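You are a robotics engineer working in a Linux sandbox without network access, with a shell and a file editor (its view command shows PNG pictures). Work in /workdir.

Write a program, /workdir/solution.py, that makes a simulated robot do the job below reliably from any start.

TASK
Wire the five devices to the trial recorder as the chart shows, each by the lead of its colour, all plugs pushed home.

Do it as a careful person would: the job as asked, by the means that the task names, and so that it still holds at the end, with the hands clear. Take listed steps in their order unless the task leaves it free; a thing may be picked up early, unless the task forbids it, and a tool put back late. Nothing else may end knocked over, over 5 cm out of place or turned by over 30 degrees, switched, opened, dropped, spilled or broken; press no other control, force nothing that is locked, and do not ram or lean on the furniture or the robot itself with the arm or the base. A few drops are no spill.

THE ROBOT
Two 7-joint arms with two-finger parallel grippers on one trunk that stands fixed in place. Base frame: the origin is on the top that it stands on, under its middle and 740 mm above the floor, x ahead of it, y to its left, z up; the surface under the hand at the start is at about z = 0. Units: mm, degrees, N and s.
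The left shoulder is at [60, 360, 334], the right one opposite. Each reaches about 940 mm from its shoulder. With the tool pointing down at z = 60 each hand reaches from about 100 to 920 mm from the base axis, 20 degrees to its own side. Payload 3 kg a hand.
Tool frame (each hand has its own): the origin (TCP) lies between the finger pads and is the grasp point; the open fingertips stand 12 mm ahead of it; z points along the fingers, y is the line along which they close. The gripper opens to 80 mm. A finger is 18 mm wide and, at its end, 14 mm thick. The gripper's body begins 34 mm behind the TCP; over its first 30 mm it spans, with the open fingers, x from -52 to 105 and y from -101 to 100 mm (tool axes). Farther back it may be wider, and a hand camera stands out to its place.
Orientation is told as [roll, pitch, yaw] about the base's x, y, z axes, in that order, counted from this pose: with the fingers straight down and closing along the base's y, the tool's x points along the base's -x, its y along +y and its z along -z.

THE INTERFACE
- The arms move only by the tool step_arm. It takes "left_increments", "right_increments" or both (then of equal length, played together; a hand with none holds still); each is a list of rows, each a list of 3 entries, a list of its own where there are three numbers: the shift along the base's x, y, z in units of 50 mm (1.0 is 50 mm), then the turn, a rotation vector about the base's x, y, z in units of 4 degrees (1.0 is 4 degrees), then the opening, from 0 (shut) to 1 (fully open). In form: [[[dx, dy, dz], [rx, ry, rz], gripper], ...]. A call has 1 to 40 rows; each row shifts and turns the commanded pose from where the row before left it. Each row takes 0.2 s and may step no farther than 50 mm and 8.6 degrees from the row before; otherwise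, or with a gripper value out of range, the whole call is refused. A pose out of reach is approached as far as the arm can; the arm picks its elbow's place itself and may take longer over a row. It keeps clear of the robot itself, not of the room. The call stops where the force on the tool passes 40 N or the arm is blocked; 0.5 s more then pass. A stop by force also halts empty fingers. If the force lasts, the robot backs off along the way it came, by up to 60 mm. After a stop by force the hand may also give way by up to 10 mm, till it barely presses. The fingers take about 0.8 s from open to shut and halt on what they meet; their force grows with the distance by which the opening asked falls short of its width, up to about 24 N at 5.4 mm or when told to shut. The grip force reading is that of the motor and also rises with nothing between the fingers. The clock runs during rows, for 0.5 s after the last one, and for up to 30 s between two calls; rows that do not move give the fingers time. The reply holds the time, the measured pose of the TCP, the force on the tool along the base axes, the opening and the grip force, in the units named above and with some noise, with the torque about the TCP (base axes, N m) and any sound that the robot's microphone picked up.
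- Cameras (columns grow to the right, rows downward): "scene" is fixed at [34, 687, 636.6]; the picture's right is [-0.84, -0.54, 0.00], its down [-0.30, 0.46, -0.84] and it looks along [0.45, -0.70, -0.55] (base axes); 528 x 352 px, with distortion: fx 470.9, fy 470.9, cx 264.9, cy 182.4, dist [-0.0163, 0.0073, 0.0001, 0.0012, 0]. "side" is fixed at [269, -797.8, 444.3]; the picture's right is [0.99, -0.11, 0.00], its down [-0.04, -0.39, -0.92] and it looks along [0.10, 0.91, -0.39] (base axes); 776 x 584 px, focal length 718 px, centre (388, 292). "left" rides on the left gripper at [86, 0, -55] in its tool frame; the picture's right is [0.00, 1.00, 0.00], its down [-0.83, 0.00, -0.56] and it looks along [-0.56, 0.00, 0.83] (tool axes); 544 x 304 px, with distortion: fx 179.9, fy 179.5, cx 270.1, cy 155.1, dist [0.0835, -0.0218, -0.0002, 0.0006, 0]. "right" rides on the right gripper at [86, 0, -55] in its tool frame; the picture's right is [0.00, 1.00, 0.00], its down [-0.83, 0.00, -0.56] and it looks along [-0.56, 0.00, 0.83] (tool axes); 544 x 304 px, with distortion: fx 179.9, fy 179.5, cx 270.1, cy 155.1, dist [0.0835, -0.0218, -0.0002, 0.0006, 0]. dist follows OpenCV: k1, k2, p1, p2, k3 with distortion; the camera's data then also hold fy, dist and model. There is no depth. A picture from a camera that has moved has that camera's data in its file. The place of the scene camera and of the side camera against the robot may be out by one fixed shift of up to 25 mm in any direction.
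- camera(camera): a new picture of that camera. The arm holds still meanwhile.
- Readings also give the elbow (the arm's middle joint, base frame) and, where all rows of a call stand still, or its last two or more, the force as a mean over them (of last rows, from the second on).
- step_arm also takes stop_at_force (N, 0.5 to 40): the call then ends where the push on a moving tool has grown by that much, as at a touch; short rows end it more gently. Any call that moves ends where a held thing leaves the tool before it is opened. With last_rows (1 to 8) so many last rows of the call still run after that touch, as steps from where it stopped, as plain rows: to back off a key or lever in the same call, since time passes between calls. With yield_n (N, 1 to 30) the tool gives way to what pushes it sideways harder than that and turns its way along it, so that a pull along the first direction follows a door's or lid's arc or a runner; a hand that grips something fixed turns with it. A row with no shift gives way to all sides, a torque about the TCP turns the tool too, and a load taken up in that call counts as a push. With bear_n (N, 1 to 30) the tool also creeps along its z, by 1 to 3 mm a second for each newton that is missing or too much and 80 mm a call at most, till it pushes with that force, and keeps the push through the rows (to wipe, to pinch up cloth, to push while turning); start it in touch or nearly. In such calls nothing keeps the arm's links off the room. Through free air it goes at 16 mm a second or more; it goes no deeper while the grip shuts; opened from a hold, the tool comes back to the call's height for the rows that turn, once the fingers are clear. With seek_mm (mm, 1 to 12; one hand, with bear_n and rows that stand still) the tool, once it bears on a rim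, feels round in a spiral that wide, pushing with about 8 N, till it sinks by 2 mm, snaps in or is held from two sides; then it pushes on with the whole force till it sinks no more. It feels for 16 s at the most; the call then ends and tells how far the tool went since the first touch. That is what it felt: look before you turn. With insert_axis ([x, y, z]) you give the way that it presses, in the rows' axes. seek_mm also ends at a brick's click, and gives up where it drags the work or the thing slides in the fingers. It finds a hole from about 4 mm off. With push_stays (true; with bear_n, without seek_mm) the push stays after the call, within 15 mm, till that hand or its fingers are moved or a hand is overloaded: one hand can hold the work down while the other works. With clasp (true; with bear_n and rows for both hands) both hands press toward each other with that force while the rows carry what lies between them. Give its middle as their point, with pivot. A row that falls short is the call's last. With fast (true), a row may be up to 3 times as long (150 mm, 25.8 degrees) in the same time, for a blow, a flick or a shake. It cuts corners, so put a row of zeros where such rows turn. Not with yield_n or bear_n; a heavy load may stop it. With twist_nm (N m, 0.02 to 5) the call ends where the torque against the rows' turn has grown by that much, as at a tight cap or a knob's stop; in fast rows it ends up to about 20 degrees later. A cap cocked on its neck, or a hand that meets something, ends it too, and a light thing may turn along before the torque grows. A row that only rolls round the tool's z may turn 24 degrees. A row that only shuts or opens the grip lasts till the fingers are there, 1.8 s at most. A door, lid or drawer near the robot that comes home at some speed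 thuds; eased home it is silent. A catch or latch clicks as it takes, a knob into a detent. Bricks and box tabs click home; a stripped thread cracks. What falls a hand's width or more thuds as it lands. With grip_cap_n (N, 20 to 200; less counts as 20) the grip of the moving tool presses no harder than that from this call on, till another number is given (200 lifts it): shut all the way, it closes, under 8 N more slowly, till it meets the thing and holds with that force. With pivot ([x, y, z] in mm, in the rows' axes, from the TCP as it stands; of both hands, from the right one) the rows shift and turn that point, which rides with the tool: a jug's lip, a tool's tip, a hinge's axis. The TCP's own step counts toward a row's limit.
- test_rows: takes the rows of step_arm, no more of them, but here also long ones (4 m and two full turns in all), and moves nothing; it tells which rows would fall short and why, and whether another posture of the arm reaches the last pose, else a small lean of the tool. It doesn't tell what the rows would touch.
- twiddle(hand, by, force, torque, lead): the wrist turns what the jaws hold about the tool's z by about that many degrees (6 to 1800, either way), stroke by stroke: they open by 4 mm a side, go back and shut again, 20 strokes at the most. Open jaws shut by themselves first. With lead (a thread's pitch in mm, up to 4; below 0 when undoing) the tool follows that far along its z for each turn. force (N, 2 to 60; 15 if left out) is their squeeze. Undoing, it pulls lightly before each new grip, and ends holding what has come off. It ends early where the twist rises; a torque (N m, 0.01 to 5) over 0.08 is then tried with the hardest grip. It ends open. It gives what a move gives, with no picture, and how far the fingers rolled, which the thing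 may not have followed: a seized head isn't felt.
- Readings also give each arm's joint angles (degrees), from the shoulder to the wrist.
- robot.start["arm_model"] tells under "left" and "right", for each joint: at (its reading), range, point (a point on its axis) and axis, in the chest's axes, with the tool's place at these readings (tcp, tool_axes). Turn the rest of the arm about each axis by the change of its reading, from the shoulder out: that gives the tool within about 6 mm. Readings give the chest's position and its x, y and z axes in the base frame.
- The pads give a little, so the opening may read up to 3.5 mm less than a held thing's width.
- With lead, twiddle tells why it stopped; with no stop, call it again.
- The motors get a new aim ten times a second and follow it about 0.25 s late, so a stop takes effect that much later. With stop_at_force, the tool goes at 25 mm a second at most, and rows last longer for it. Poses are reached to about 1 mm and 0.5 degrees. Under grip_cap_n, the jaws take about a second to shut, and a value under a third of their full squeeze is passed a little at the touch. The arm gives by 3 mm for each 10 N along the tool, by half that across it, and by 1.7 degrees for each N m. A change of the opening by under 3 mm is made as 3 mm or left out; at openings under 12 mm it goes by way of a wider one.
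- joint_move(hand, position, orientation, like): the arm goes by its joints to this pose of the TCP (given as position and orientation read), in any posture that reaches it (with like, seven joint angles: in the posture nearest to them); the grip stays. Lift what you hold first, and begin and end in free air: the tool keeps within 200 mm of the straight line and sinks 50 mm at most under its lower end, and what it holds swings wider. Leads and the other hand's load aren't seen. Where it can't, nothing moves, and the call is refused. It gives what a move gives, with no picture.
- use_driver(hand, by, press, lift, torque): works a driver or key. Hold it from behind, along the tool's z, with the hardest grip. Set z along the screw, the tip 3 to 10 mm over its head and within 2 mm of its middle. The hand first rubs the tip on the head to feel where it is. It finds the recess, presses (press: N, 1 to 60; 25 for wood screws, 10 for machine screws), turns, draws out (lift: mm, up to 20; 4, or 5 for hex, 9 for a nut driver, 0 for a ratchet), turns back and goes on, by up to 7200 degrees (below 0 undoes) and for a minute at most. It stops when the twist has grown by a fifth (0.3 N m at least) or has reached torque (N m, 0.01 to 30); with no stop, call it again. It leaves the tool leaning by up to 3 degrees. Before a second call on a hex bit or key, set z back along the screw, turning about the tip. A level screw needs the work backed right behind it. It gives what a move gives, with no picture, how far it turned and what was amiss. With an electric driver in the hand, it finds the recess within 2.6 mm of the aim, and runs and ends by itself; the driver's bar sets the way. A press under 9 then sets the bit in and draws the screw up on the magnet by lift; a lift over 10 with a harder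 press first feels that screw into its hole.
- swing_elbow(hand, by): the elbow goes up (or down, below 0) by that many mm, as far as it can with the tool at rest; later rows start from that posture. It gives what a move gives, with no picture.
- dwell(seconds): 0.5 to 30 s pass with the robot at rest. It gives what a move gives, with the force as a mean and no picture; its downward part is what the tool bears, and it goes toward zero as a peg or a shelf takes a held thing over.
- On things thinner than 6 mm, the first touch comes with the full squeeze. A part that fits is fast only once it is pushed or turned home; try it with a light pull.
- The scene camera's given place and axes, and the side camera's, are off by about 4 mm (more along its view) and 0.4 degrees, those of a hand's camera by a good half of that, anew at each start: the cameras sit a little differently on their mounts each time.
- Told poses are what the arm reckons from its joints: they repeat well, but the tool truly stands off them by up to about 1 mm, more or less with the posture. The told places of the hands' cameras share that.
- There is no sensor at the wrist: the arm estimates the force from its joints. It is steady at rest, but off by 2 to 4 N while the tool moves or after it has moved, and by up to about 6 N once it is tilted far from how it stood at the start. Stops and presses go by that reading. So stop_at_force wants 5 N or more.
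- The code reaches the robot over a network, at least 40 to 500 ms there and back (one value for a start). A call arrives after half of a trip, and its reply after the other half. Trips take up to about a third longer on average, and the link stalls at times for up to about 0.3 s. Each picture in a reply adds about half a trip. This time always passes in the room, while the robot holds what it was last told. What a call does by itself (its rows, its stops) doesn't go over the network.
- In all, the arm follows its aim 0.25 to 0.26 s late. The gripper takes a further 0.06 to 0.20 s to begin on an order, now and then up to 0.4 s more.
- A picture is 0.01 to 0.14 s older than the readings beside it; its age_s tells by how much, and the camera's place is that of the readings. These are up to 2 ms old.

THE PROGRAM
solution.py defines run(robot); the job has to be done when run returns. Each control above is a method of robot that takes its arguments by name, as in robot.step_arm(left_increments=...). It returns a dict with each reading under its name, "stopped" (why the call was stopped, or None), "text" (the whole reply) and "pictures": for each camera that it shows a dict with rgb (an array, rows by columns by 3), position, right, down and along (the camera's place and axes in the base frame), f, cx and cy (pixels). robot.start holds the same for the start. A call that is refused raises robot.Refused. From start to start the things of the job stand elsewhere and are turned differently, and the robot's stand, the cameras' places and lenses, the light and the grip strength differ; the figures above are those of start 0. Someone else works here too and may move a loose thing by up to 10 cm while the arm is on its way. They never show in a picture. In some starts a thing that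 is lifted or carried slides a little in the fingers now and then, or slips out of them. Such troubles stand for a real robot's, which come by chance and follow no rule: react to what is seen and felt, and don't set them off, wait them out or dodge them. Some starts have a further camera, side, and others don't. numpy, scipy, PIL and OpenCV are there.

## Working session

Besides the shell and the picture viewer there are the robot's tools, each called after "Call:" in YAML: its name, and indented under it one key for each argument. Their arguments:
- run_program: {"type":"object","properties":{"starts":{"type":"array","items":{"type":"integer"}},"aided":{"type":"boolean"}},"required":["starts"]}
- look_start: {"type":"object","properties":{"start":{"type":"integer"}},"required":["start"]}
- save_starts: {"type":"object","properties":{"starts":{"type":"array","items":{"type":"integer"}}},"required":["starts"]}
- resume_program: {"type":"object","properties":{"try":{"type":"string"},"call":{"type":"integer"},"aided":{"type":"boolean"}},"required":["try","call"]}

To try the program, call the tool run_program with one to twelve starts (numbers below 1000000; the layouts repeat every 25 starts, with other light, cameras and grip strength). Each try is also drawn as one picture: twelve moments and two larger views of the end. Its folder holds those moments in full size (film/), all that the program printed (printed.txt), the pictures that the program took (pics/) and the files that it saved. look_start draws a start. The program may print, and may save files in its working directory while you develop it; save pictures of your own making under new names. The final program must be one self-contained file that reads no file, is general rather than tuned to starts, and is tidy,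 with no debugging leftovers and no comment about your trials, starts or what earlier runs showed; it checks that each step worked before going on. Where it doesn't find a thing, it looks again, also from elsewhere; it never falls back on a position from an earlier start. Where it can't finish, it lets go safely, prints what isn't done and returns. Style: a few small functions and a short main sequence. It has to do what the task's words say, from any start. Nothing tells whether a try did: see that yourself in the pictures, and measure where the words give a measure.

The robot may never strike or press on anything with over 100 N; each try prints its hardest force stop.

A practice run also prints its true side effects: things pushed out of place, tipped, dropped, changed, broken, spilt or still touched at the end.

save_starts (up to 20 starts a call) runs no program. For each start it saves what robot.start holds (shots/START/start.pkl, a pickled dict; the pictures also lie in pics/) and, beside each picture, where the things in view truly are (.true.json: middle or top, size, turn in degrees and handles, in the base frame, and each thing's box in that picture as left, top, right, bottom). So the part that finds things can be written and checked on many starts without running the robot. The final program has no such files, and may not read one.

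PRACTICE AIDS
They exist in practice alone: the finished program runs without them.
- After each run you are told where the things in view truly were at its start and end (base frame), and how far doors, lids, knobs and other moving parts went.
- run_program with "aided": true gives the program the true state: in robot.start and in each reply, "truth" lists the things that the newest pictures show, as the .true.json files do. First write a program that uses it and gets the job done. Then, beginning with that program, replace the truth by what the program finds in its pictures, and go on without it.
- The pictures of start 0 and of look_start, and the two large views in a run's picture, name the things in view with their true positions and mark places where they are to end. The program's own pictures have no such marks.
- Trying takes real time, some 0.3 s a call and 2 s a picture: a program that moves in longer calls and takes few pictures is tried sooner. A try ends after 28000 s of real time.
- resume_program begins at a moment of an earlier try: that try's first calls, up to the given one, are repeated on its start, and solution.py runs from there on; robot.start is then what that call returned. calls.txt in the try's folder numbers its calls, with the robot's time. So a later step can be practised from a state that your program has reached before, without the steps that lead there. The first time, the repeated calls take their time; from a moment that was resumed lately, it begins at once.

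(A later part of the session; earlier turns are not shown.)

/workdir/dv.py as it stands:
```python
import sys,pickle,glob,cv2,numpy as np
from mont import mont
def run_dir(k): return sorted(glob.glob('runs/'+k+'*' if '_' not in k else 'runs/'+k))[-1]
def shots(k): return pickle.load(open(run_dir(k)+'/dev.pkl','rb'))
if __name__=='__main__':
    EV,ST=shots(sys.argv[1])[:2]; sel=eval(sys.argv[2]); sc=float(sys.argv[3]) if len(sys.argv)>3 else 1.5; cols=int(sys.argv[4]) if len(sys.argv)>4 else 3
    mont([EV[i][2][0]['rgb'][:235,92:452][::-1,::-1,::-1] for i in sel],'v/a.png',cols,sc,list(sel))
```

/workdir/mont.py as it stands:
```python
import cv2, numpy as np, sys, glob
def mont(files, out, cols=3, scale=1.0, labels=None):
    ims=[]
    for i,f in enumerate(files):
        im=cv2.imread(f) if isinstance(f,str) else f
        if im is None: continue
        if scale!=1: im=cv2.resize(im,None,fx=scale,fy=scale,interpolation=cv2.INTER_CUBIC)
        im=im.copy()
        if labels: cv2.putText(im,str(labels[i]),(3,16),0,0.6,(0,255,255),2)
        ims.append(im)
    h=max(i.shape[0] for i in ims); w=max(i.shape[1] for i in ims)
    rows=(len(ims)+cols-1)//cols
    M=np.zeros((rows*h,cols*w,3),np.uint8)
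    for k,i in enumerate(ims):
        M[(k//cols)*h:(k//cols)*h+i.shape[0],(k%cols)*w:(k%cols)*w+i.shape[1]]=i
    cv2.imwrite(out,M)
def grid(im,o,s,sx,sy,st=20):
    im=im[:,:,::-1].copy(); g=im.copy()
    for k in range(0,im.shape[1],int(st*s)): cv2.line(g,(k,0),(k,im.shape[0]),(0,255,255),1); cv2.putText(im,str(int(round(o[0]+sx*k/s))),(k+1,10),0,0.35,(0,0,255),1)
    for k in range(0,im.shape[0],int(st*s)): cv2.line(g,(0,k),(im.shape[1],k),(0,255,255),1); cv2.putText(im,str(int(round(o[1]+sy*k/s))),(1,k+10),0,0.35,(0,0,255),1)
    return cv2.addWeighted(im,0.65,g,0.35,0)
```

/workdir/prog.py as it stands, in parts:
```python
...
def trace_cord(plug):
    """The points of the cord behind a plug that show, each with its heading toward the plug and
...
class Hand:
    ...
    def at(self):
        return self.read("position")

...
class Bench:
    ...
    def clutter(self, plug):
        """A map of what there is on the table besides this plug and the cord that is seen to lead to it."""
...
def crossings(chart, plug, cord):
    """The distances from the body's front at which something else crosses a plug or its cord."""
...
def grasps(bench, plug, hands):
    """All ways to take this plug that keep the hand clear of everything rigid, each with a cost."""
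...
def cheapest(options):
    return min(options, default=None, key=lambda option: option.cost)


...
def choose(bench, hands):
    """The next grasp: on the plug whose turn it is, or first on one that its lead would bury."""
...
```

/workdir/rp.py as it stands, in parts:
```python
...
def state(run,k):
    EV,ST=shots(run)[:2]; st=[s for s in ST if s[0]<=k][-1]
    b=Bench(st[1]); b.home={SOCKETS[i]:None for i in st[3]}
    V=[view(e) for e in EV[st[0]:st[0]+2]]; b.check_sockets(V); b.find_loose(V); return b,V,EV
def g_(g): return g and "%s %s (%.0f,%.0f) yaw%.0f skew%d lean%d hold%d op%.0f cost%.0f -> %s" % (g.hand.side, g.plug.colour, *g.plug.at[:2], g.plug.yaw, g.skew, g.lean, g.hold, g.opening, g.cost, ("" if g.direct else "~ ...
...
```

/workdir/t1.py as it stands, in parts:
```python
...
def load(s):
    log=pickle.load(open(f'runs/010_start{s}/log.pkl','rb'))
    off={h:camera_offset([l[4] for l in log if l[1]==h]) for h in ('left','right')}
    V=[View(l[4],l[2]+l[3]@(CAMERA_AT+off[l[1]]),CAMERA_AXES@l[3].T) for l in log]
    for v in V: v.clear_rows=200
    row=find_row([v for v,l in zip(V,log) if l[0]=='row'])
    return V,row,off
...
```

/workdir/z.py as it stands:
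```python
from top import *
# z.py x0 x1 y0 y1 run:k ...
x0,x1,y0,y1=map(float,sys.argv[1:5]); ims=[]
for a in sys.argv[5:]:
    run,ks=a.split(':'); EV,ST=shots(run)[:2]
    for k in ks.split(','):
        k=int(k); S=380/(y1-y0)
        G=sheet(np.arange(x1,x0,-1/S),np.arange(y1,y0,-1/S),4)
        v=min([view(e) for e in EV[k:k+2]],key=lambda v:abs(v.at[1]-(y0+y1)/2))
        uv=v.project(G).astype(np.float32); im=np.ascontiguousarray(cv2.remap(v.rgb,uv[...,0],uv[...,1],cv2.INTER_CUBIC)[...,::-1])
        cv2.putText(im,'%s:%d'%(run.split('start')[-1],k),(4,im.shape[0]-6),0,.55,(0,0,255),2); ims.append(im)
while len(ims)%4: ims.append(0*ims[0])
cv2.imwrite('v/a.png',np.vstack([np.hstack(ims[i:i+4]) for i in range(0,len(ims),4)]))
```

View /workdir/v/a.png

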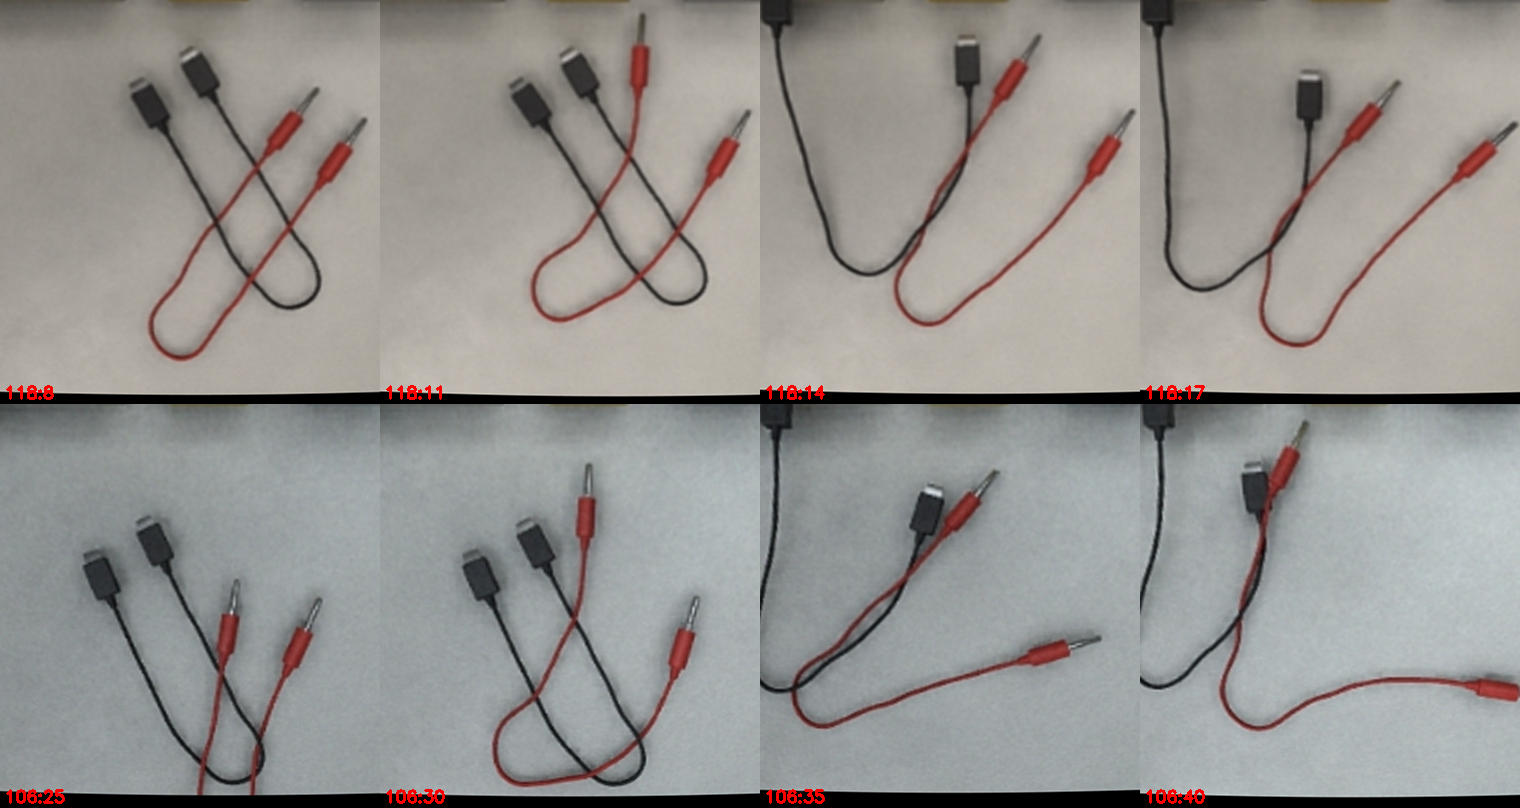

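```bash
cd /workdir && cat rp.py res.py x.py ed.py; python sm.py 039_start116 | cut -c1-200; python top.py 3 039_start116:8,20,30,40,46,52,58,64,70,76,82,90
```

```text
# replay a survey offline:  python rp.py 012_start0 pic
from prog import *
import prog,sys,time
from dv import shots
from mont import mont
class R: start={}
hands=[Hand(R,'left'),Hand(R,'right')]
def view(e): 
    pic,at,axes=e[2]; return View(pic,at+axes@e[3],CAMERA_AXES@axes.T)
def state(run,k):
    EV,ST=shots(run)[:2]; st=[s for s in ST if s[0]<=k][-1]
    b=Bench(st[1]); b.home={SOCKETS[i]:None for i in st[3]}
    V=[view(e) for e in EV[st[0]:st[0]+2]]; b.check_sockets(V); b.find_loose(V); return b,V,EV
def g_(g): return g and "%s %s (%.0f,%.0f) yaw%.0f skew%d lean%d hold%d op%.0f cost%.0f -> %s" % (g.hand.side, g.plug.colour, *g.plug.at[:2], g.plug.yaw, g.skew, g.lean, g.hold, g.opening, g.cost, ("" if g.direct else "~")+(g.socket.unit[:3] + g.socket.label if g.socket else 'aside')+' back%d'%np.linalg.norm(g.back))
def one(b,p):
    w=list(grasps(b,p,hands)); return cheapest([best_grasp(b,w,s) for s in b.free(p.colour)]) if w else None
def draw(v,b,gs,plugs,spots=(),S=3):
    im=cv2.resize(v.rgb[:,:,::-1],None,fx=S,fy=S,interpolation=cv2.INTER_CUBIC)
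    P=lambda p:((v.project(p)+.5)*S).astype(np.int32)
    for p in plugs:
        for s in solids(*p[:3])[:2]: cv2.polylines(im,[cv2.convexHull(P(s))],True,(0,255,255),1)
        for at,y,_ in trace_cord(p): cv2.circle(im,tuple(map(int,P(at))),2,(255,255,255),-1)
    for g in gs:
        if g:
            for sg in (1,-1):
                q=np.array([[-9,g.opening/2*sg,12],[9,g.opening/2*sg,12],[9,(g.opening/2+14)*sg,12],[-9,(g.opening/2+14)*sg,12]])@g.pose.axes.T+g.pose.at
                cv2.polylines(im,[P(q)],True,(255,0,255),2)
    for s in spots: cv2.drawMarker(im,tuple(map(int,P(s))),(0,0,0),0,14,2)
    return im[:235*S,92*S:452*S][::-1,::-1]
def cmap(b,y):
    im=np.full((*TABLE.shape[:2],3),255.)
    for c,col in dict(green=(0,200,0),blue=(255,0,0),orange=(0,160,255),red=(0,0,255),black=(0,0,0)).items():
        m=b.cords[c][...,None]; im=im*(1-m)+m*np.array(col)
    j=int(np.clip((y+560)/2,135,425)); return cv2.resize(im[10:186,j-135:j+135][::-1,::-1].astype(np.uint8),None,fx=4,fy=4,interpolation=0)
if __name__=='__main__':
    ims=[]
    for a in sys.argv[1:]:
        run,k=a.split(':'); k=int(k); b,V,EV=state(run,k); t=time.time()
        if EV[k][2][1][2]<200:
            v=view(EV[k]); c=EV[k][2][1]; p=min(b.loose,key=lambda p:np.linalg.norm((p.at-c)[:2])); p=fit_plug(v,b.visible(v),p.colour,p.at); b.loose=b.others(p)+[p]; b.map_cords(V+[v]); g=one(b,p)
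            print(a,p.fit,g_(g)); ims.append(draw(v,b,[g],[p])); ims.append(cmap(b,p.at[1])); continue
        gs=[one(b,p) for p in b.loose]; print('  CHOICE',g_(choose(b,hands)),b.order)
        print(a,'%.1fs'%(time.time()-t),'home',{s.unit[0]+s.label:o for s,o in b.home.items()})
        for g in gs: print('   ',g_(g))
        v=view(EV[k]); ims.append(draw(v,b,gs,b.loose,[free_spot(b,hands,g) for g in [choose(b,hands)] if g and not g.direct])); ims.append(cmap(b,v.at[1]))
    mont(ims,'v/a.png',4 if len(ims)>6 else 2,0.45 if len(ims)>6 else 0.7)


# ---- resume hooks
_cs = Bench.check_sockets
def _c(self, views):
    _cs(self, views)
    if not _ST: self.home = {s: None for s in self.filled}; _cs(self, views)
Bench.check_sockets = _c
_ch = choose
def choose(b, h):
    return _ch(b, h) if len(_ST) <= CYC else None
def run(robot):
    hands = [Hand(robot, "left"), Hand(robot, "right")]
    bench = Bench(look_for_row(hands))
    wire(bench, hands)
    _pk.dump((_EV, _ST, _IH), open("dev.pkl", "wb"))
def sub(f,a,b):
    s=open(f).read(); assert s.count(a)==1,(f,a,s.count(a)); open(f,'w').write(s.replace(a,b))
def between(f,a,b,new):
    s=open(f).read(); i=s.index(a); j=s.index(b,i) if b else len(s); open(f,'w').write(s[:i]+new+s[j:])
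== runs/039_start116
  ok: p8:gre(412,70)>(310,112) devHEAT recHEAT
p17 h2/2 r bla (484,-199) y-28 s0 l6 h64 c0 ~aside w2.9 lay(422,-160)
  ok: recSTOP devSTOP recSCREEN
p29 h5/5 l bla (458,-242) y-12 s0 l6 h194 c0 ~devSCREEN back130 w3.0 !force(257,-163,16) !force(251,-164,31) NOTAKE
p31 h4/5 PrSCR
p33 h5/5 l bla (417,-236) y-31 s0 l6 h114 c12 ~devSCREEN back102 w3.0 NOTAKE
p35 h5/5 l gre (349,124) y-16 s0 l10 h11 c276 ~aside !force(351,122,22) NOTAKE
  ok: recCAM p41:blu(427,194)>(422,192)~
p44 h6/6 l blu (408,177) y57 s-12 l22 h26 c0 devCAM w16.3 NOSNAP
p47 h6/7 SNAP PdCAM
p49 h7/7 r bla (249,82) y152 s180 l10 h16 c794 ~devSCREEN back23 w20.1 !force(229,41,16) lay(230,40)
  ok: p52:bla(203,33)>(194,16)~ p55:bla(185,20)>(186,-28)~ p58:bla(177,-24)>(206,-64)~ p63:bla(197,-64)>(250,-84)~ p66:bla(237,-83)>(290,-112)~
p69 h6/7 PrSCR
p71 h7/7 l gre (339,120) y-24 s0 l10 h26 c0 devMIC back20 w13.7 ok
p74 h8/8 r gre (329,85) y-8 s0 l6 h54 c0 ~recMIC back59 w2.9 lay(262,116)
  ok: recMIC
p80 h8/9 PrSCR
  ok: p82:bla(276,-127)>(326,-144)~
p85 h9/9 r bla (318,-175) y-172 s0 l6 h104 c0 ~devSCREEN back70 w3.0 NOTAKE
p88 h9/9 r bla (286,-168) y-172 s0 l6 h94 c0 ~devSCREEN back70 w3.0 NOTAKE
  ok: p91:bla(253,-135)>(294,-68)~
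p94 h9/9 r bla (280,-89) y133 s180 l6 h54 c0 ~devSCREEN !force(305,-115,14) w2.9 lay(270,-36)
p97 h9/9 r bla (269,-38) y100 s-12 l10 h16 c0 devSCREEN w20.1 !arm_w(378,-277,89) NOTIN !arm_w(368,-256,89) lay(242,-16)
p100 h9/9 views6 found10 r bla (373,-229) y100 s-50 l6 h84 c40 ~devSCREEN back70 w2.7 NOTAKE
p107 h9/9 views4 found10 AIMFAIL r bla (424,-303) yaw-68 hold16
p112 h9/9 views4 found10 AIMFAIL r bla (424,-303) yaw-68 hold16
p117 h9/9 views4 found10 AIMFAIL r bla (424,-303) yaw-70 hold16
p122 h9/9 views4 found10 AIMFAIL r bla (422,-300) yaw97 hold64
p127 h9/9 views4 found10 AIMFAIL r bla (424,-304) yaw-68 hold16
p132 h9/9 views4 found10 r bla (426,-297) y103 s-50 l6 h84 c224 ~devSCREEN back70 w0.0 NOTAKE
p138 h9/9 views4 found10 r bla (406,-306) y-73 s0 l6 h54 c18 ~devSCREEN back38 !force(396,-268,31) NOTAKE
p145 h9/9 views4 found10 r bla (403,-305) y-77 s0 l6 h54 c24 ~devSCREEN back41 !force(395,-266,31) NOTAKE
p151 h9/9 views4 found10 r bla (403,-301) y-77 s28 l10 h16 c600 devSCREEN back32 w4.6 NOTAKE
p157 h9/9 r bla (383,-280) y112 s-28 l10 h16 c617 devSCREEN !force(384,-282,19) NOTAKE
p160 h9/9 r bla (383,-281) y112 s-28 l10 h16 c557 devSCREEN !force(383,-283,19) NOTAKE
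p163 h9/9 r bla (383,-281) y113 s-28 l10 h16 c583 devSCREEN !force(383,-282,19) NOTAKE
p166 h9/9 r bla (382,-281) y112 s-28 l10 h16 c561 devSCREEN !force(383,-283,19) NOTAKE
p169 h9/9 r bla (382,-281) y112 s-28 l10 h16 c475 devSCREEN !force(382,-282,19) NOTAKE
p172 h9/9 r bla (382,-281) y113 s-28 l10 h16 c726 devSCREEN !force(382,-280,18) w20.3 NOSNAP
p175 h9/9 AIMFAIL r bla (434,-336) yaw77 hold64
p178 h9/9 AIMFAIL r bla (435,-336) yaw77 hold54
p181 h9/9 PdMIC PdCAM PdHEA PrHEA PrMIC PrCAM PrSCR PrSTO PdSTO
p183 h9/9 AIMFAIL r bla (434,-336) yaw77 hold64
p186 h9/9 AIMFAIL r bla (434,-336) yaw77 hold64
p189 h9/9 AIMFAIL r bla (435,-336) yaw77 hold64
p192 h9/9 AIMFAIL r bla (435,-336) yaw78 hold54
p195 h9/9 AIMFAIL r bla (434,-337) yaw78 hold64
p198 h9/9 AIMFAIL r bla (434,-337) yaw78 hold54
p201 h9/9 r bla (435,-336) y78 s-50 l6 h54 c500 ~devSCREEN back10 w4.6 lay(422,-396)
  ok: devSCREEN
p207 h10/10
```

View /workdir/v/a.png

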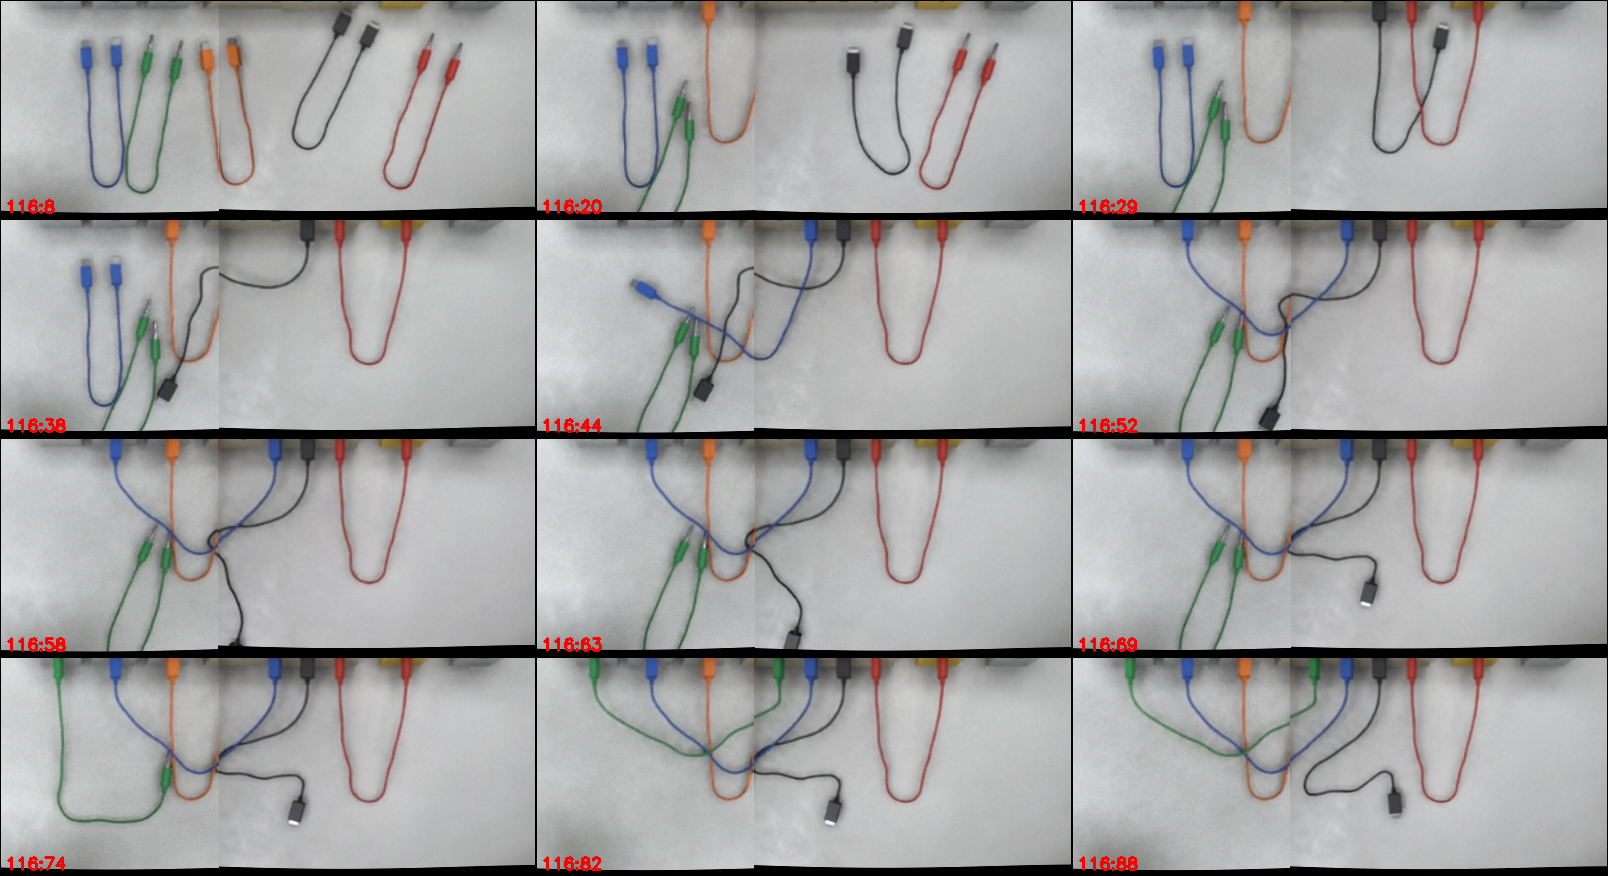

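```bash
cd /workdir && awk '/SURVEY pic29 /,/SURVEY pic38 /' runs/039_start116/dev.txt | cut -c1-210; cat > ta.py <<'E'
from rp import *
for a in sys.argv[1:]:
    run,k=a.split(':'); b,V,EV=state(run,int(k)); print(a,'CHOICE',g_(choose(b,hands)),b.order)
    for p in b.loose:
        w=list(grasps(b,p,hands)); print('  ',p.colour,p.at.round(),round(p.yaw),'fit %.2f'%p.fit,len(w),'crossed',crossings(b.clutter(p),p,trace_cord(p)))
        for h in sorted({x.hold for x in w}):
            print('      ',g_(cheapest([x for x in w if x.hold==h])))
E
python ta.py 039_start116:29; python dv.py 039_start116 "[33,34,35,36]" 2 2
```

```text
SURVEY pic29 t390 home 5 filled 5 gre(348,122,-17) gre(312,105,-1) blu(429,213,4) blu(432,165,4) bla(459,-242,-12)
  out dHEA:-0.5 dSTO:-3.0 rHEA:-1.5 rSCR:-0.5 rSTO:-0.5
 plan left black (458.9,-242.1) yaw-12 fit0.84 skew0 lean6 hold194 op17 c0 cost3145 -> ~devSCREEN
 aim pic30 left black (458.9,-242.1) yaw-12 fit0.84 skew0 lean6 hold194 op17 c0 cost3145 -> ~devSCREEN
 * back130
   grip (290.8,-183.2,13.7) w 3.0 F (-0.4,0.7,-0.3)
   .t410 (257.1,-163.7,16.2) F (1.2,-1.9,1.2) w 3.0  stopped in row 3 (left hand): the force on the tool changed by as much
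   .t413 (251.5,-164.7,31.7) F (5.5,-0.2,0.7) w 17.5  stopped in row 1 (left hand): the force on the tool changed by as much
 take None 60.0
SURVEY pic31 t422 home 4 filled 5 gre(348,122,-17) gre(312,105,-1) blu(428,213,4) blu(431,165,4) bla(417,-236,-30)
  out dHEA:-0.5 dSTO:-3.0 rHEA:-1.0 rSCR:1.5 rSTO:0.0
   .t440 (464.8,-147.6,40.3) F (-9.3,1.1,0.5) w 9.1  
   .t441 (465.6,-147.4,40.4) F (-16.1,-2.1,1.2) w 9.1  
   .t443 (465.9,-147.8,40.5) F (-22.2,-2.3,1.6) w 9.1  
   .t444 (466.0,-147.8,40.4) F (-28.3,-2.0,2.0) w 9.1  
   .t445 (465.4,-147.8,41.3) F (-5.6,1.7,1.7) w 9.1  
 PRESS recorder SCREEN True
   unfold 280.0 [-86.  34. 114. 138. -19.  76.  44.] [ 21. -13.   1. 138.   8.  73.  18.] [ 410. -190.  280.]
SURVEY pic33 t464 home 5 filled 5 gre(348,122,-17) gre(312,104,-0) blu(429,212,4) blu(432,165,4) bla(417,-236,-31)
  out dHEA:-1.0 dSTO:-2.5 rHEA:-2.0 rSCR:-0.5 rSTO:-0.5
 plan left black (417.4,-236.3) yaw-31 fit0.85 skew0 lean6 hold114 op13 c12 cost3328 -> ~devSCREEN
 aim pic34 left black (417.4,-236.3) yaw-31 fit0.85 skew0 lean6 hold114 op13 c12 cost3328 -> ~devSCREEN
 * back102
   grip (333.9,-183.9,14.0) w 3.0 F (-0.3,-0.1,0.9)
 take None 12.9
SURVEY pic35 t496 home 5 filled 5 gre(348,122,-17) gre(312,105,-0) blu(429,213,4) blu(432,165,4) bla(247,82,152)
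  out dHEA:-1.0 dSTO:-2.5 rHEA:-1.0 rSCR:-0.5 rSTO:0.0
 plan left green (348.4,121.9) yaw-17 fit0.89 skew0 lean10 hold11 op21 c507 cost1151 -> ~aside
 aim pic37 left green (349.0,124.2) yaw-16 fit0.95 skew0 lean10 hold11 op21 c276 cost900 -> ~aside
   .t513 (351.2,122.1,22.1) F (-2.3,-1.8,1.7) w 21.1  stopped in row 4 (left hand): the force on the tool changed by as much
 take None 20.9
SURVEY pic38 t523 home 5 filled 5 gre(349,123,-17) gre(311,102,-0) blu(429,213,4) blu(432,165,4) bla(247,82,151)
039_start116:29 CHOICE left black (459,-242) yaw-12 skew0 lean6 hold194 op17 cost3145 -> ~devSCREEN back130 ('black', 'blue', 'green')
   green [348. 122.   8.] -17 fit 0.89 362 crossed [ 10.  13.  40.  46.  54. 111. 114. 117. 121. 124. 127. 131. 134. 137.
 144. 147. 151. 154. 187. 191. 194.]
       right green (348,122) yaw-17 skew0 lean10 hold11 op21 cost2807 -> ~aside back50
       right green (348,122) yaw-17 skew0 lean10 hold16 op21 cost2897 -> ~aside back53
       right green (348,122) yaw-17 skew12 lean10 hold21 op35 cost3189 -> ~aside back53
       right green (348,122) yaw-17 skew-50 lean6 hold54 op43 cost4826 -> ~aside back86
       right green (348,122) yaw-17 skew-25 lean6 hold64 op24 cost4041 -> ~aside back94
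       right green (348,122) yaw-17 skew0 lean6 hold74 op13 cost1615 -> ~aside back94
       right green (348,122) yaw-17 skew0 lean6 hold84 op13 cost1566 -> ~aside back94
       right green (348,122) yaw-17 skew0 lean6 hold94 op17 cost1607 -> ~aside back93
       right green (348,122) yaw-17 skew0 lean6 hold104 op17 cost3608 -> ~aside back94
       right green (348,122) yaw-17 skew25 lean6 hold114 op31 cost4072 -> ~aside back130
       right green (348,122) yaw-17 skew25 lean6 hold124 op31 cost4104 -> ~aside back130
       right green (348,122) yaw-17 skew0 lean6 hold134 op17 cost4130 -> ~aside back130
       right green (348,122) yaw-17 skew0 lean6 hold144 op17 cost4287 -> ~aside back130
       right green (348,122) yaw-17 skew50 lean6 hold154 op43 cost4204 -> ~aside back130
       right green (348,122) yaw-17 skew0 lean6 hold164 op13 cost3886 -> ~aside back130
       right green (348,122) yaw-17 skew0 lean6 hold174 op17 cost2126 -> ~aside back130
       right green (348,122) yaw-17 skew0 lean6 hold184 op17 cost3823 -> ~aside back130
       right green (348,122) yaw-17 skew0 lean6 hold194 op17 cost3485 -> ~aside back130
       right green (348,122) yaw-17 skew25 lean6 hold204 op31 cost2809 -> ~aside back130
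   green [312. 105.   8.] -1 fit 0.87 414 crossed []
       left green (312,105) yaw-1 skew0 lean16 hold11 op21 cost386 -> ~aside back0
       left green (312,105) yaw-1 skew0 lean10 hold16 op21 cost674 -> ~aside back0
       left green (312,105) yaw-1 skew0 lean10 hold21 op28 cost785 -> ~aside back0
       left green (312,105) yaw-1 skew0 lean10 hold26 op28 cost742 -> ~aside back0
       left green (312,105) yaw-1 skew0 lean6 hold54 op17 cost133 -> ~aside back0
       left green (312,105) yaw-1 skew0 lean6 hold64 op17 cost87 -> ~aside back0
       right green (312,105) yaw-1 skew0 lean6 hold74 op17 cost548 -> ~aside back70
       right green (312,105) yaw-1 skew0 lean6 hold84 op17 cost758 -> ~aside back70
       right green (312,105) yaw-1 skew0 lean6 hold94 op17 cost1029 -> ~aside back70
       right green (312,105) yaw-1 skew0 lean6 hold104 op17 cost1198 -> ~aside back70
       right green (312,105) yaw-1 skew0 lean6 hold114 op17 cost1156 -> ~aside back70
       right green (312,105) yaw-1 skew0 lean6 hold124 op17 cost1147 -> ~aside back70
       right green (312,105) yaw-1 skew0 lean6 hold134 op17 cost1668 -> ~aside back70
       right green (312,105) yaw-1 skew50 lean6 hold144 op43 cost1241 -> ~aside back70
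       right green (312,105) yaw-1 skew25 lean6 hold154 op31 cost832 -> ~aside back70
   blue [429. 213.   7.] 4 fit 0.91 576 crossed []
       left blue (429,213) yaw4 skew0 lean10 hold11 op30 cost-2 -> ~aside back0
       left blue (429,213) yaw4 skew0 lean10 hold16 op30 cost-12 -> ~aside back0
       left blue (429,213) yaw4 skew0 lean10 hold21 op30 cost-2 -> ~aside back0
       left blue (429,213) yaw4 skew0 lean10 hold26 op30 cost9 -> ~aside back0
       left blue (429,213) yaw4 skew0 lean6 hold54 op17 cost57 -> ~aside back0
       left blue (429,213) yaw4 skew0 lean6 hold64 op17 cost77 -> ~aside back0
       right blue (429,213) yaw4 skew0 lean6 hold74 op17 cost152 -> ~aside back70
       right blue (429,213) yaw4 skew0 lean6 hold84 op17 cost172 -> ~aside back70
       right blue (429,213) yaw4 skew0 lean6 hold94 op17 cost193 -> ~aside back70
       right blue (429,213) yaw4 skew0 lean6 hold104 op17 cost213 -> ~aside back70
       right blue (429,213) yaw4 skew0 lean6 hold114 op17 cost233 -> ~aside back70
       right blue (429,213) yaw4 skew0 lean6 hold124 op17 cost257 -> ~aside back70
       right blue (429,213) yaw4 skew0 lean6 hold134 op17 cost401 -> ~aside back70
       right blue (429,213) yaw4 skew0 lean6 hold144 op17 cost565 -> ~aside back70
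       right blue (429,213) yaw4 skew0 lean6 hold154 op17 cost466 -> ~aside back70
       right blue (429,213) yaw4 skew0 lean6 hold164 op17 cost521 -> ~aside back70
       right blue (429,213) yaw4 skew0 lean6 hold174 op17 cost505 -> ~aside back70
       right blue (429,213) yaw4 skew0 lean6 hold184 op17 cost543 -> ~aside back70
       right blue (429,213) yaw4 skew0 lean6 hold194 op17 cost557 -> ~aside back70
       right blue (429,213) yaw4 skew0 lean6 hold204 op17 cost1112 -> ~aside back70
       right blue (429,213) yaw4 skew0 lean6 hold214 op17 cost1179 -> ~aside back69
       right blue (429,213) yaw4 skew25 lean6 hold224 op31 cost1620 -> ~aside back70
   blue [432. 165.   7.] 4 fit 0.88 518 crossed [194. 197. 201. 204. 207. 211. 214. 217. 221. 224. 227.]
       left blue (432,165) yaw4 skew0 lean10 hold11 op30 cost1 -> ~aside back0
       left blue (432,165) yaw4 skew0 lean10 hold16 op30 cost-9 -> ~aside back0
       left blue (432,165) yaw4 skew0 lean10 hold21 op30 cost1 -> ~aside back0
       left blue (432,165) yaw4 skew0 lean10 hold26 op30 cost11 -> ~aside back0
       left blue (432,165) yaw4 skew0 lean6 hold54 op17 cost59 -> ~aside back0
       left blue (432,165) yaw4 skew0 lean6 hold64 op17 cost79 -> ~aside back0
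       right blue (432,165) yaw4 skew0 lean6 hold74 op17 cost836 -> ~aside back70
       right blue (432,165) yaw4 skew0 lean6 hold84 op17 cost844 -> ~aside back70
       right blue (432,165) yaw4 skew0 lean6 hold94 op13 cost926 -> ~aside back70
       right blue (432,165) yaw4 skew0 lean6 hold104 op13 cost1034 -> ~aside back70
       right blue (432,165) yaw4 skew0 lean6 hold114 op13 cost1169 -> ~aside back70
       right blue (432,165) yaw4 skew0 lean6 hold124 op13 cost1265 -> ~aside back70
       right blue (432,165) yaw4 skew0 lean6 hold134 op13 cost1227 -> ~aside back70
       right blue (432,165) yaw4 skew0 lean6 hold144 op13 cost1264 -> ~aside back70
       right blue (432,165) yaw4 skew0 lean6 hold154 op17 cost1319 -> ~aside back70
       right blue (432,165) yaw4 skew0 lean6 hold164 op13 cost1584 -> ~aside back70
       right blue (432,165) yaw4 skew0 lean6 hold174 op13 cost2351 -> ~aside back70
       right blue (432,165) yaw4 skew-25 lean6 hold184 op31 cost3887 -> ~aside back70
       right blue (432,165) yaw4 skew0 lean6 hold194 op17 cost3859 -> ~aside back70
       right blue (432,165) yaw4 skew0 lean6 hold204 op17 cost4155 -> ~aside back130
       right blue (432,165) yaw4 skew0 lean6 hold214 op17 cost4169 -> ~aside back130
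       right blue (432,165) yaw4 skew0 lean6 hold224 op17 cost4292 -> ~aside back130
   black [ 459. -242.    6.] -12 fit 0.84 400 crossed [-11.  -8.  -5.  -2.   1.   4.   7.  10.  13.  16.  19.  22.  25.  28.
  31.  34.  37.  40.  43.  46.  49.  51.  54.  57. 124. 127. 131. 134.
 137. 141. 144.]
       right black (459,-242) yaw-12 skew12 lean22 hold11 op41 cost2942 -> ~aside back29
       right black (459,-242) yaw-12 skew12 lean16 hold16 op34 cost2923 -> ~aside back32
       left black (459,-242) yaw-12 skew0 lean27 hold21 op34 cost2899 -> ~aside back38
       right black (459,-242) yaw-12 skew0 lean16 hold26 op34 cost2873 -> ~aside back44
       right black (459,-242) yaw-12 skew0 lean6 hold54 op17 cost3820 -> ~aside back70
       left black (459,-242) yaw-12 skew25 lean6 hold64 op24 cost3509 -> ~aside back76
       left black (459,-242) yaw-12 skew0 lean6 hold74 op17 cost1156 -> ~aside back76
       left black (459,-242) yaw-12 skew0 lean6 hold84 op17 cost1178 -> ~aside back76
       left black (459,-242) yaw-12 skew0 lean6 hold94 op13 cost1274 -> ~aside back76
       left black (459,-242) yaw-12 skew-50 lean6 hold104 op36 cost1517 -> ~aside back76
       left black (459,-242) yaw-12 skew0 lean6 hold114 op13 cost3941 -> ~aside back76
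       left black (459,-242) yaw-12 skew25 lean6 hold124 op31 cost4061 -> ~aside back76
       left black (459,-242) yaw-12 skew25 lean6 hold134 op31 cost4108 -> ~aside back130
       left black (459,-242) yaw-12 skew25 lean6 hold144 op31 cost4128 -> ~aside back130
       left black (459,-242) yaw-12 skew25 lean6 hold154 op31 cost3598 -> ~aside back130
       left black (459,-242) yaw-12 skew-50 lean6 hold164 op43 cost896 -> ~aside back130
       left black (459,-242) yaw-12 skew-25 lean6 hold174 op31 cost886 -> ~aside back130
       left black (459,-242) yaw-12 skew0 lean6 hold184 op13 cost734 -> ~aside back130
       left black (459,-242) yaw-12 skew0 lean6 hold194 op17 cost721 -> ~aside back130
       left black (459,-242) yaw-12 skew0 lean6 hold204 op17 cost742 -> ~aside back130
       left black (459,-242) yaw-12 skew-25 lean6 hold214 op31 cost1599 -> ~aside back130
       left black (459,-242) yaw-12 skew0 lean6 hold224 op13 cost2324 -> ~aside back130
```

View /workdir/v/a.png

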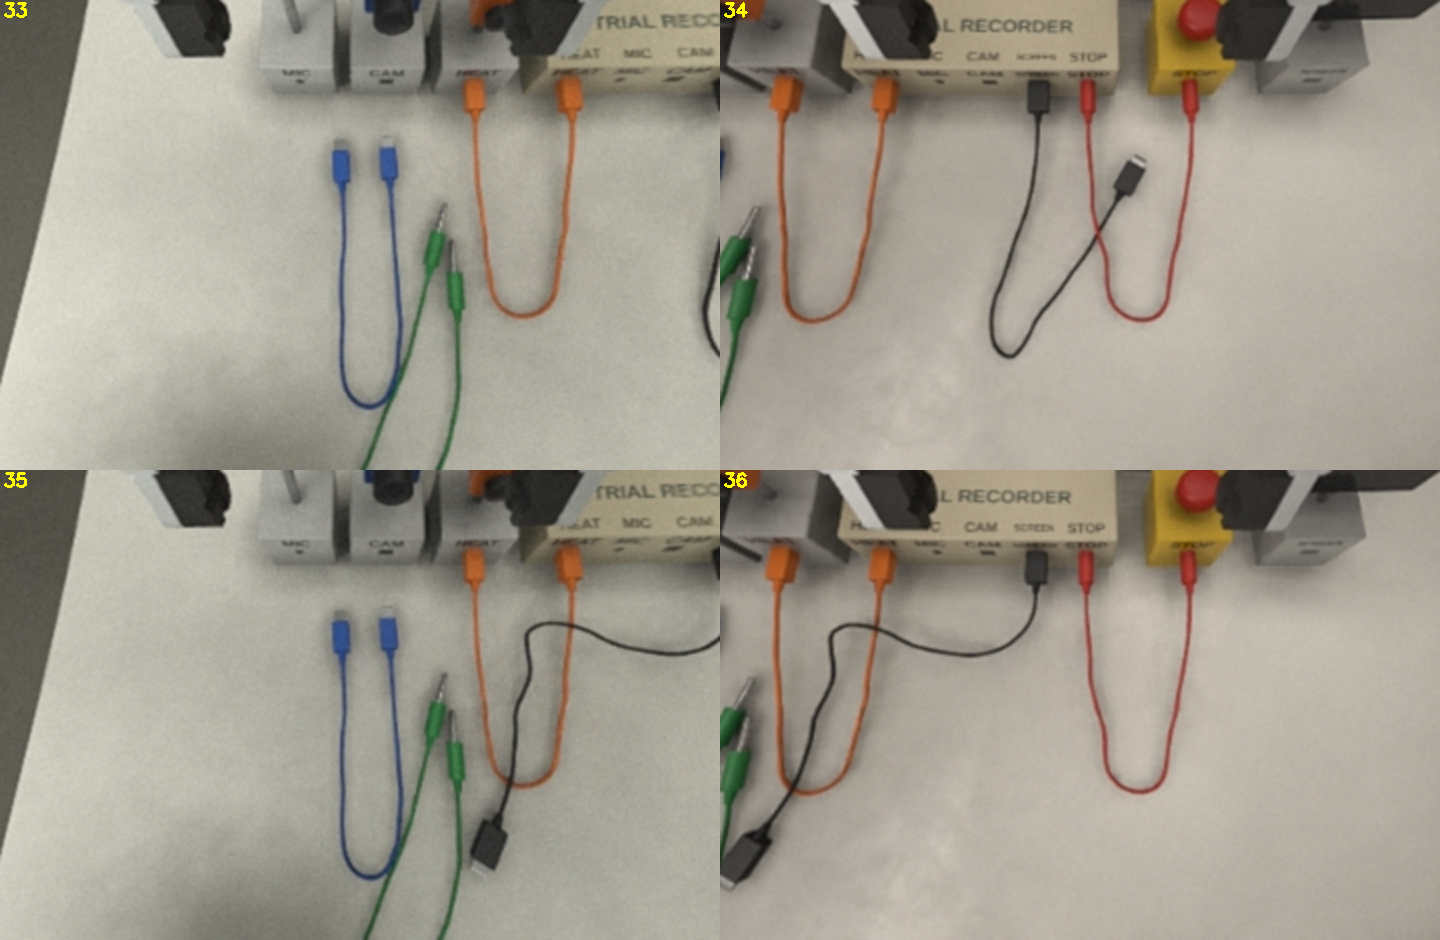

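```bash
cd /workdir; awk '$0 ~ /t *=? *4[6-9][0-9]/ || 1' runs/039_start116/calls.txt | sed -n '1,3p'; grep -n -E " 4[6-9][0-9]\.[0-9]" runs/039_start116/calls.txt | cut -c1-150; python - <<'E'
import pickle
s=pickle.load(open('shots/0/start.pkl','rb'))
for j in s['arm_model']['left']['joints'] if 'joints' in s['arm_model']['left'] else s['arm_model']['left'].items(): print(j)
E
```

```text
1 1.9 s step_arm
2 4.3 s step_arm
3 4.5 s camera
193:193 461.3 s step_arm
194:194 464.2 s step_arm
195:195 464.4 s camera
196:196 464.6 s camera
197:197 470.6 s step_arm
198:198 474.7 s step_arm
199:199 477.0 s step_arm
200:200 478.9 s step_arm
201:201 480.6 s step_arm
202:202 485.8 s step_arm
203:203 487.2 s step_arm
204:204 493.2 s step_arm
205:205 496.1 s step_arm
206:206 499.0 s step_arm
207:207 499.1 s camera
208:208 499.4 s camera
('at', [5.47, -5.91, 6.04, 121.54, 0.7, 64.37, 11.19])
('range', [[-164.0, 164.0], [-99.0, 99.0], [-164.0, 164.0], [6.0, 174.0], [-164.0, 164.0], [-33.0, 179.0], [-209.0, 119.0]])
('point', [[60.0, 360.0, 0.0], [60.0, 360.0, 0.0], [27.6, 363.1, 314.4], [108.0, 346.7, 322.8], [482.4, 271.7, 230.9], [482.4, 271.7, 230.9], [568.7, 254.6, 123.8]])
('axis', [[0.0, 0.0, -1.0], [0.0954, 0.9954, 0.0], [0.1025, -0.0098, -0.9947], [0.199, 0.9799, 0.0108], [-0.8843, 0.1748, 0.4331], [0.1939, 0.981, -0.0001], [0.0005, 0.0, 1.0]])
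('slides', [False, False, False, False, False, False, False])
('tcp', [568.7, 254.6, 23.8])
('tool_axes', [[-1.0, -0.0002, 0.0005], [-0.0002, 1.0, 0.0], [-0.0005, 0.0, -1.0]])
```

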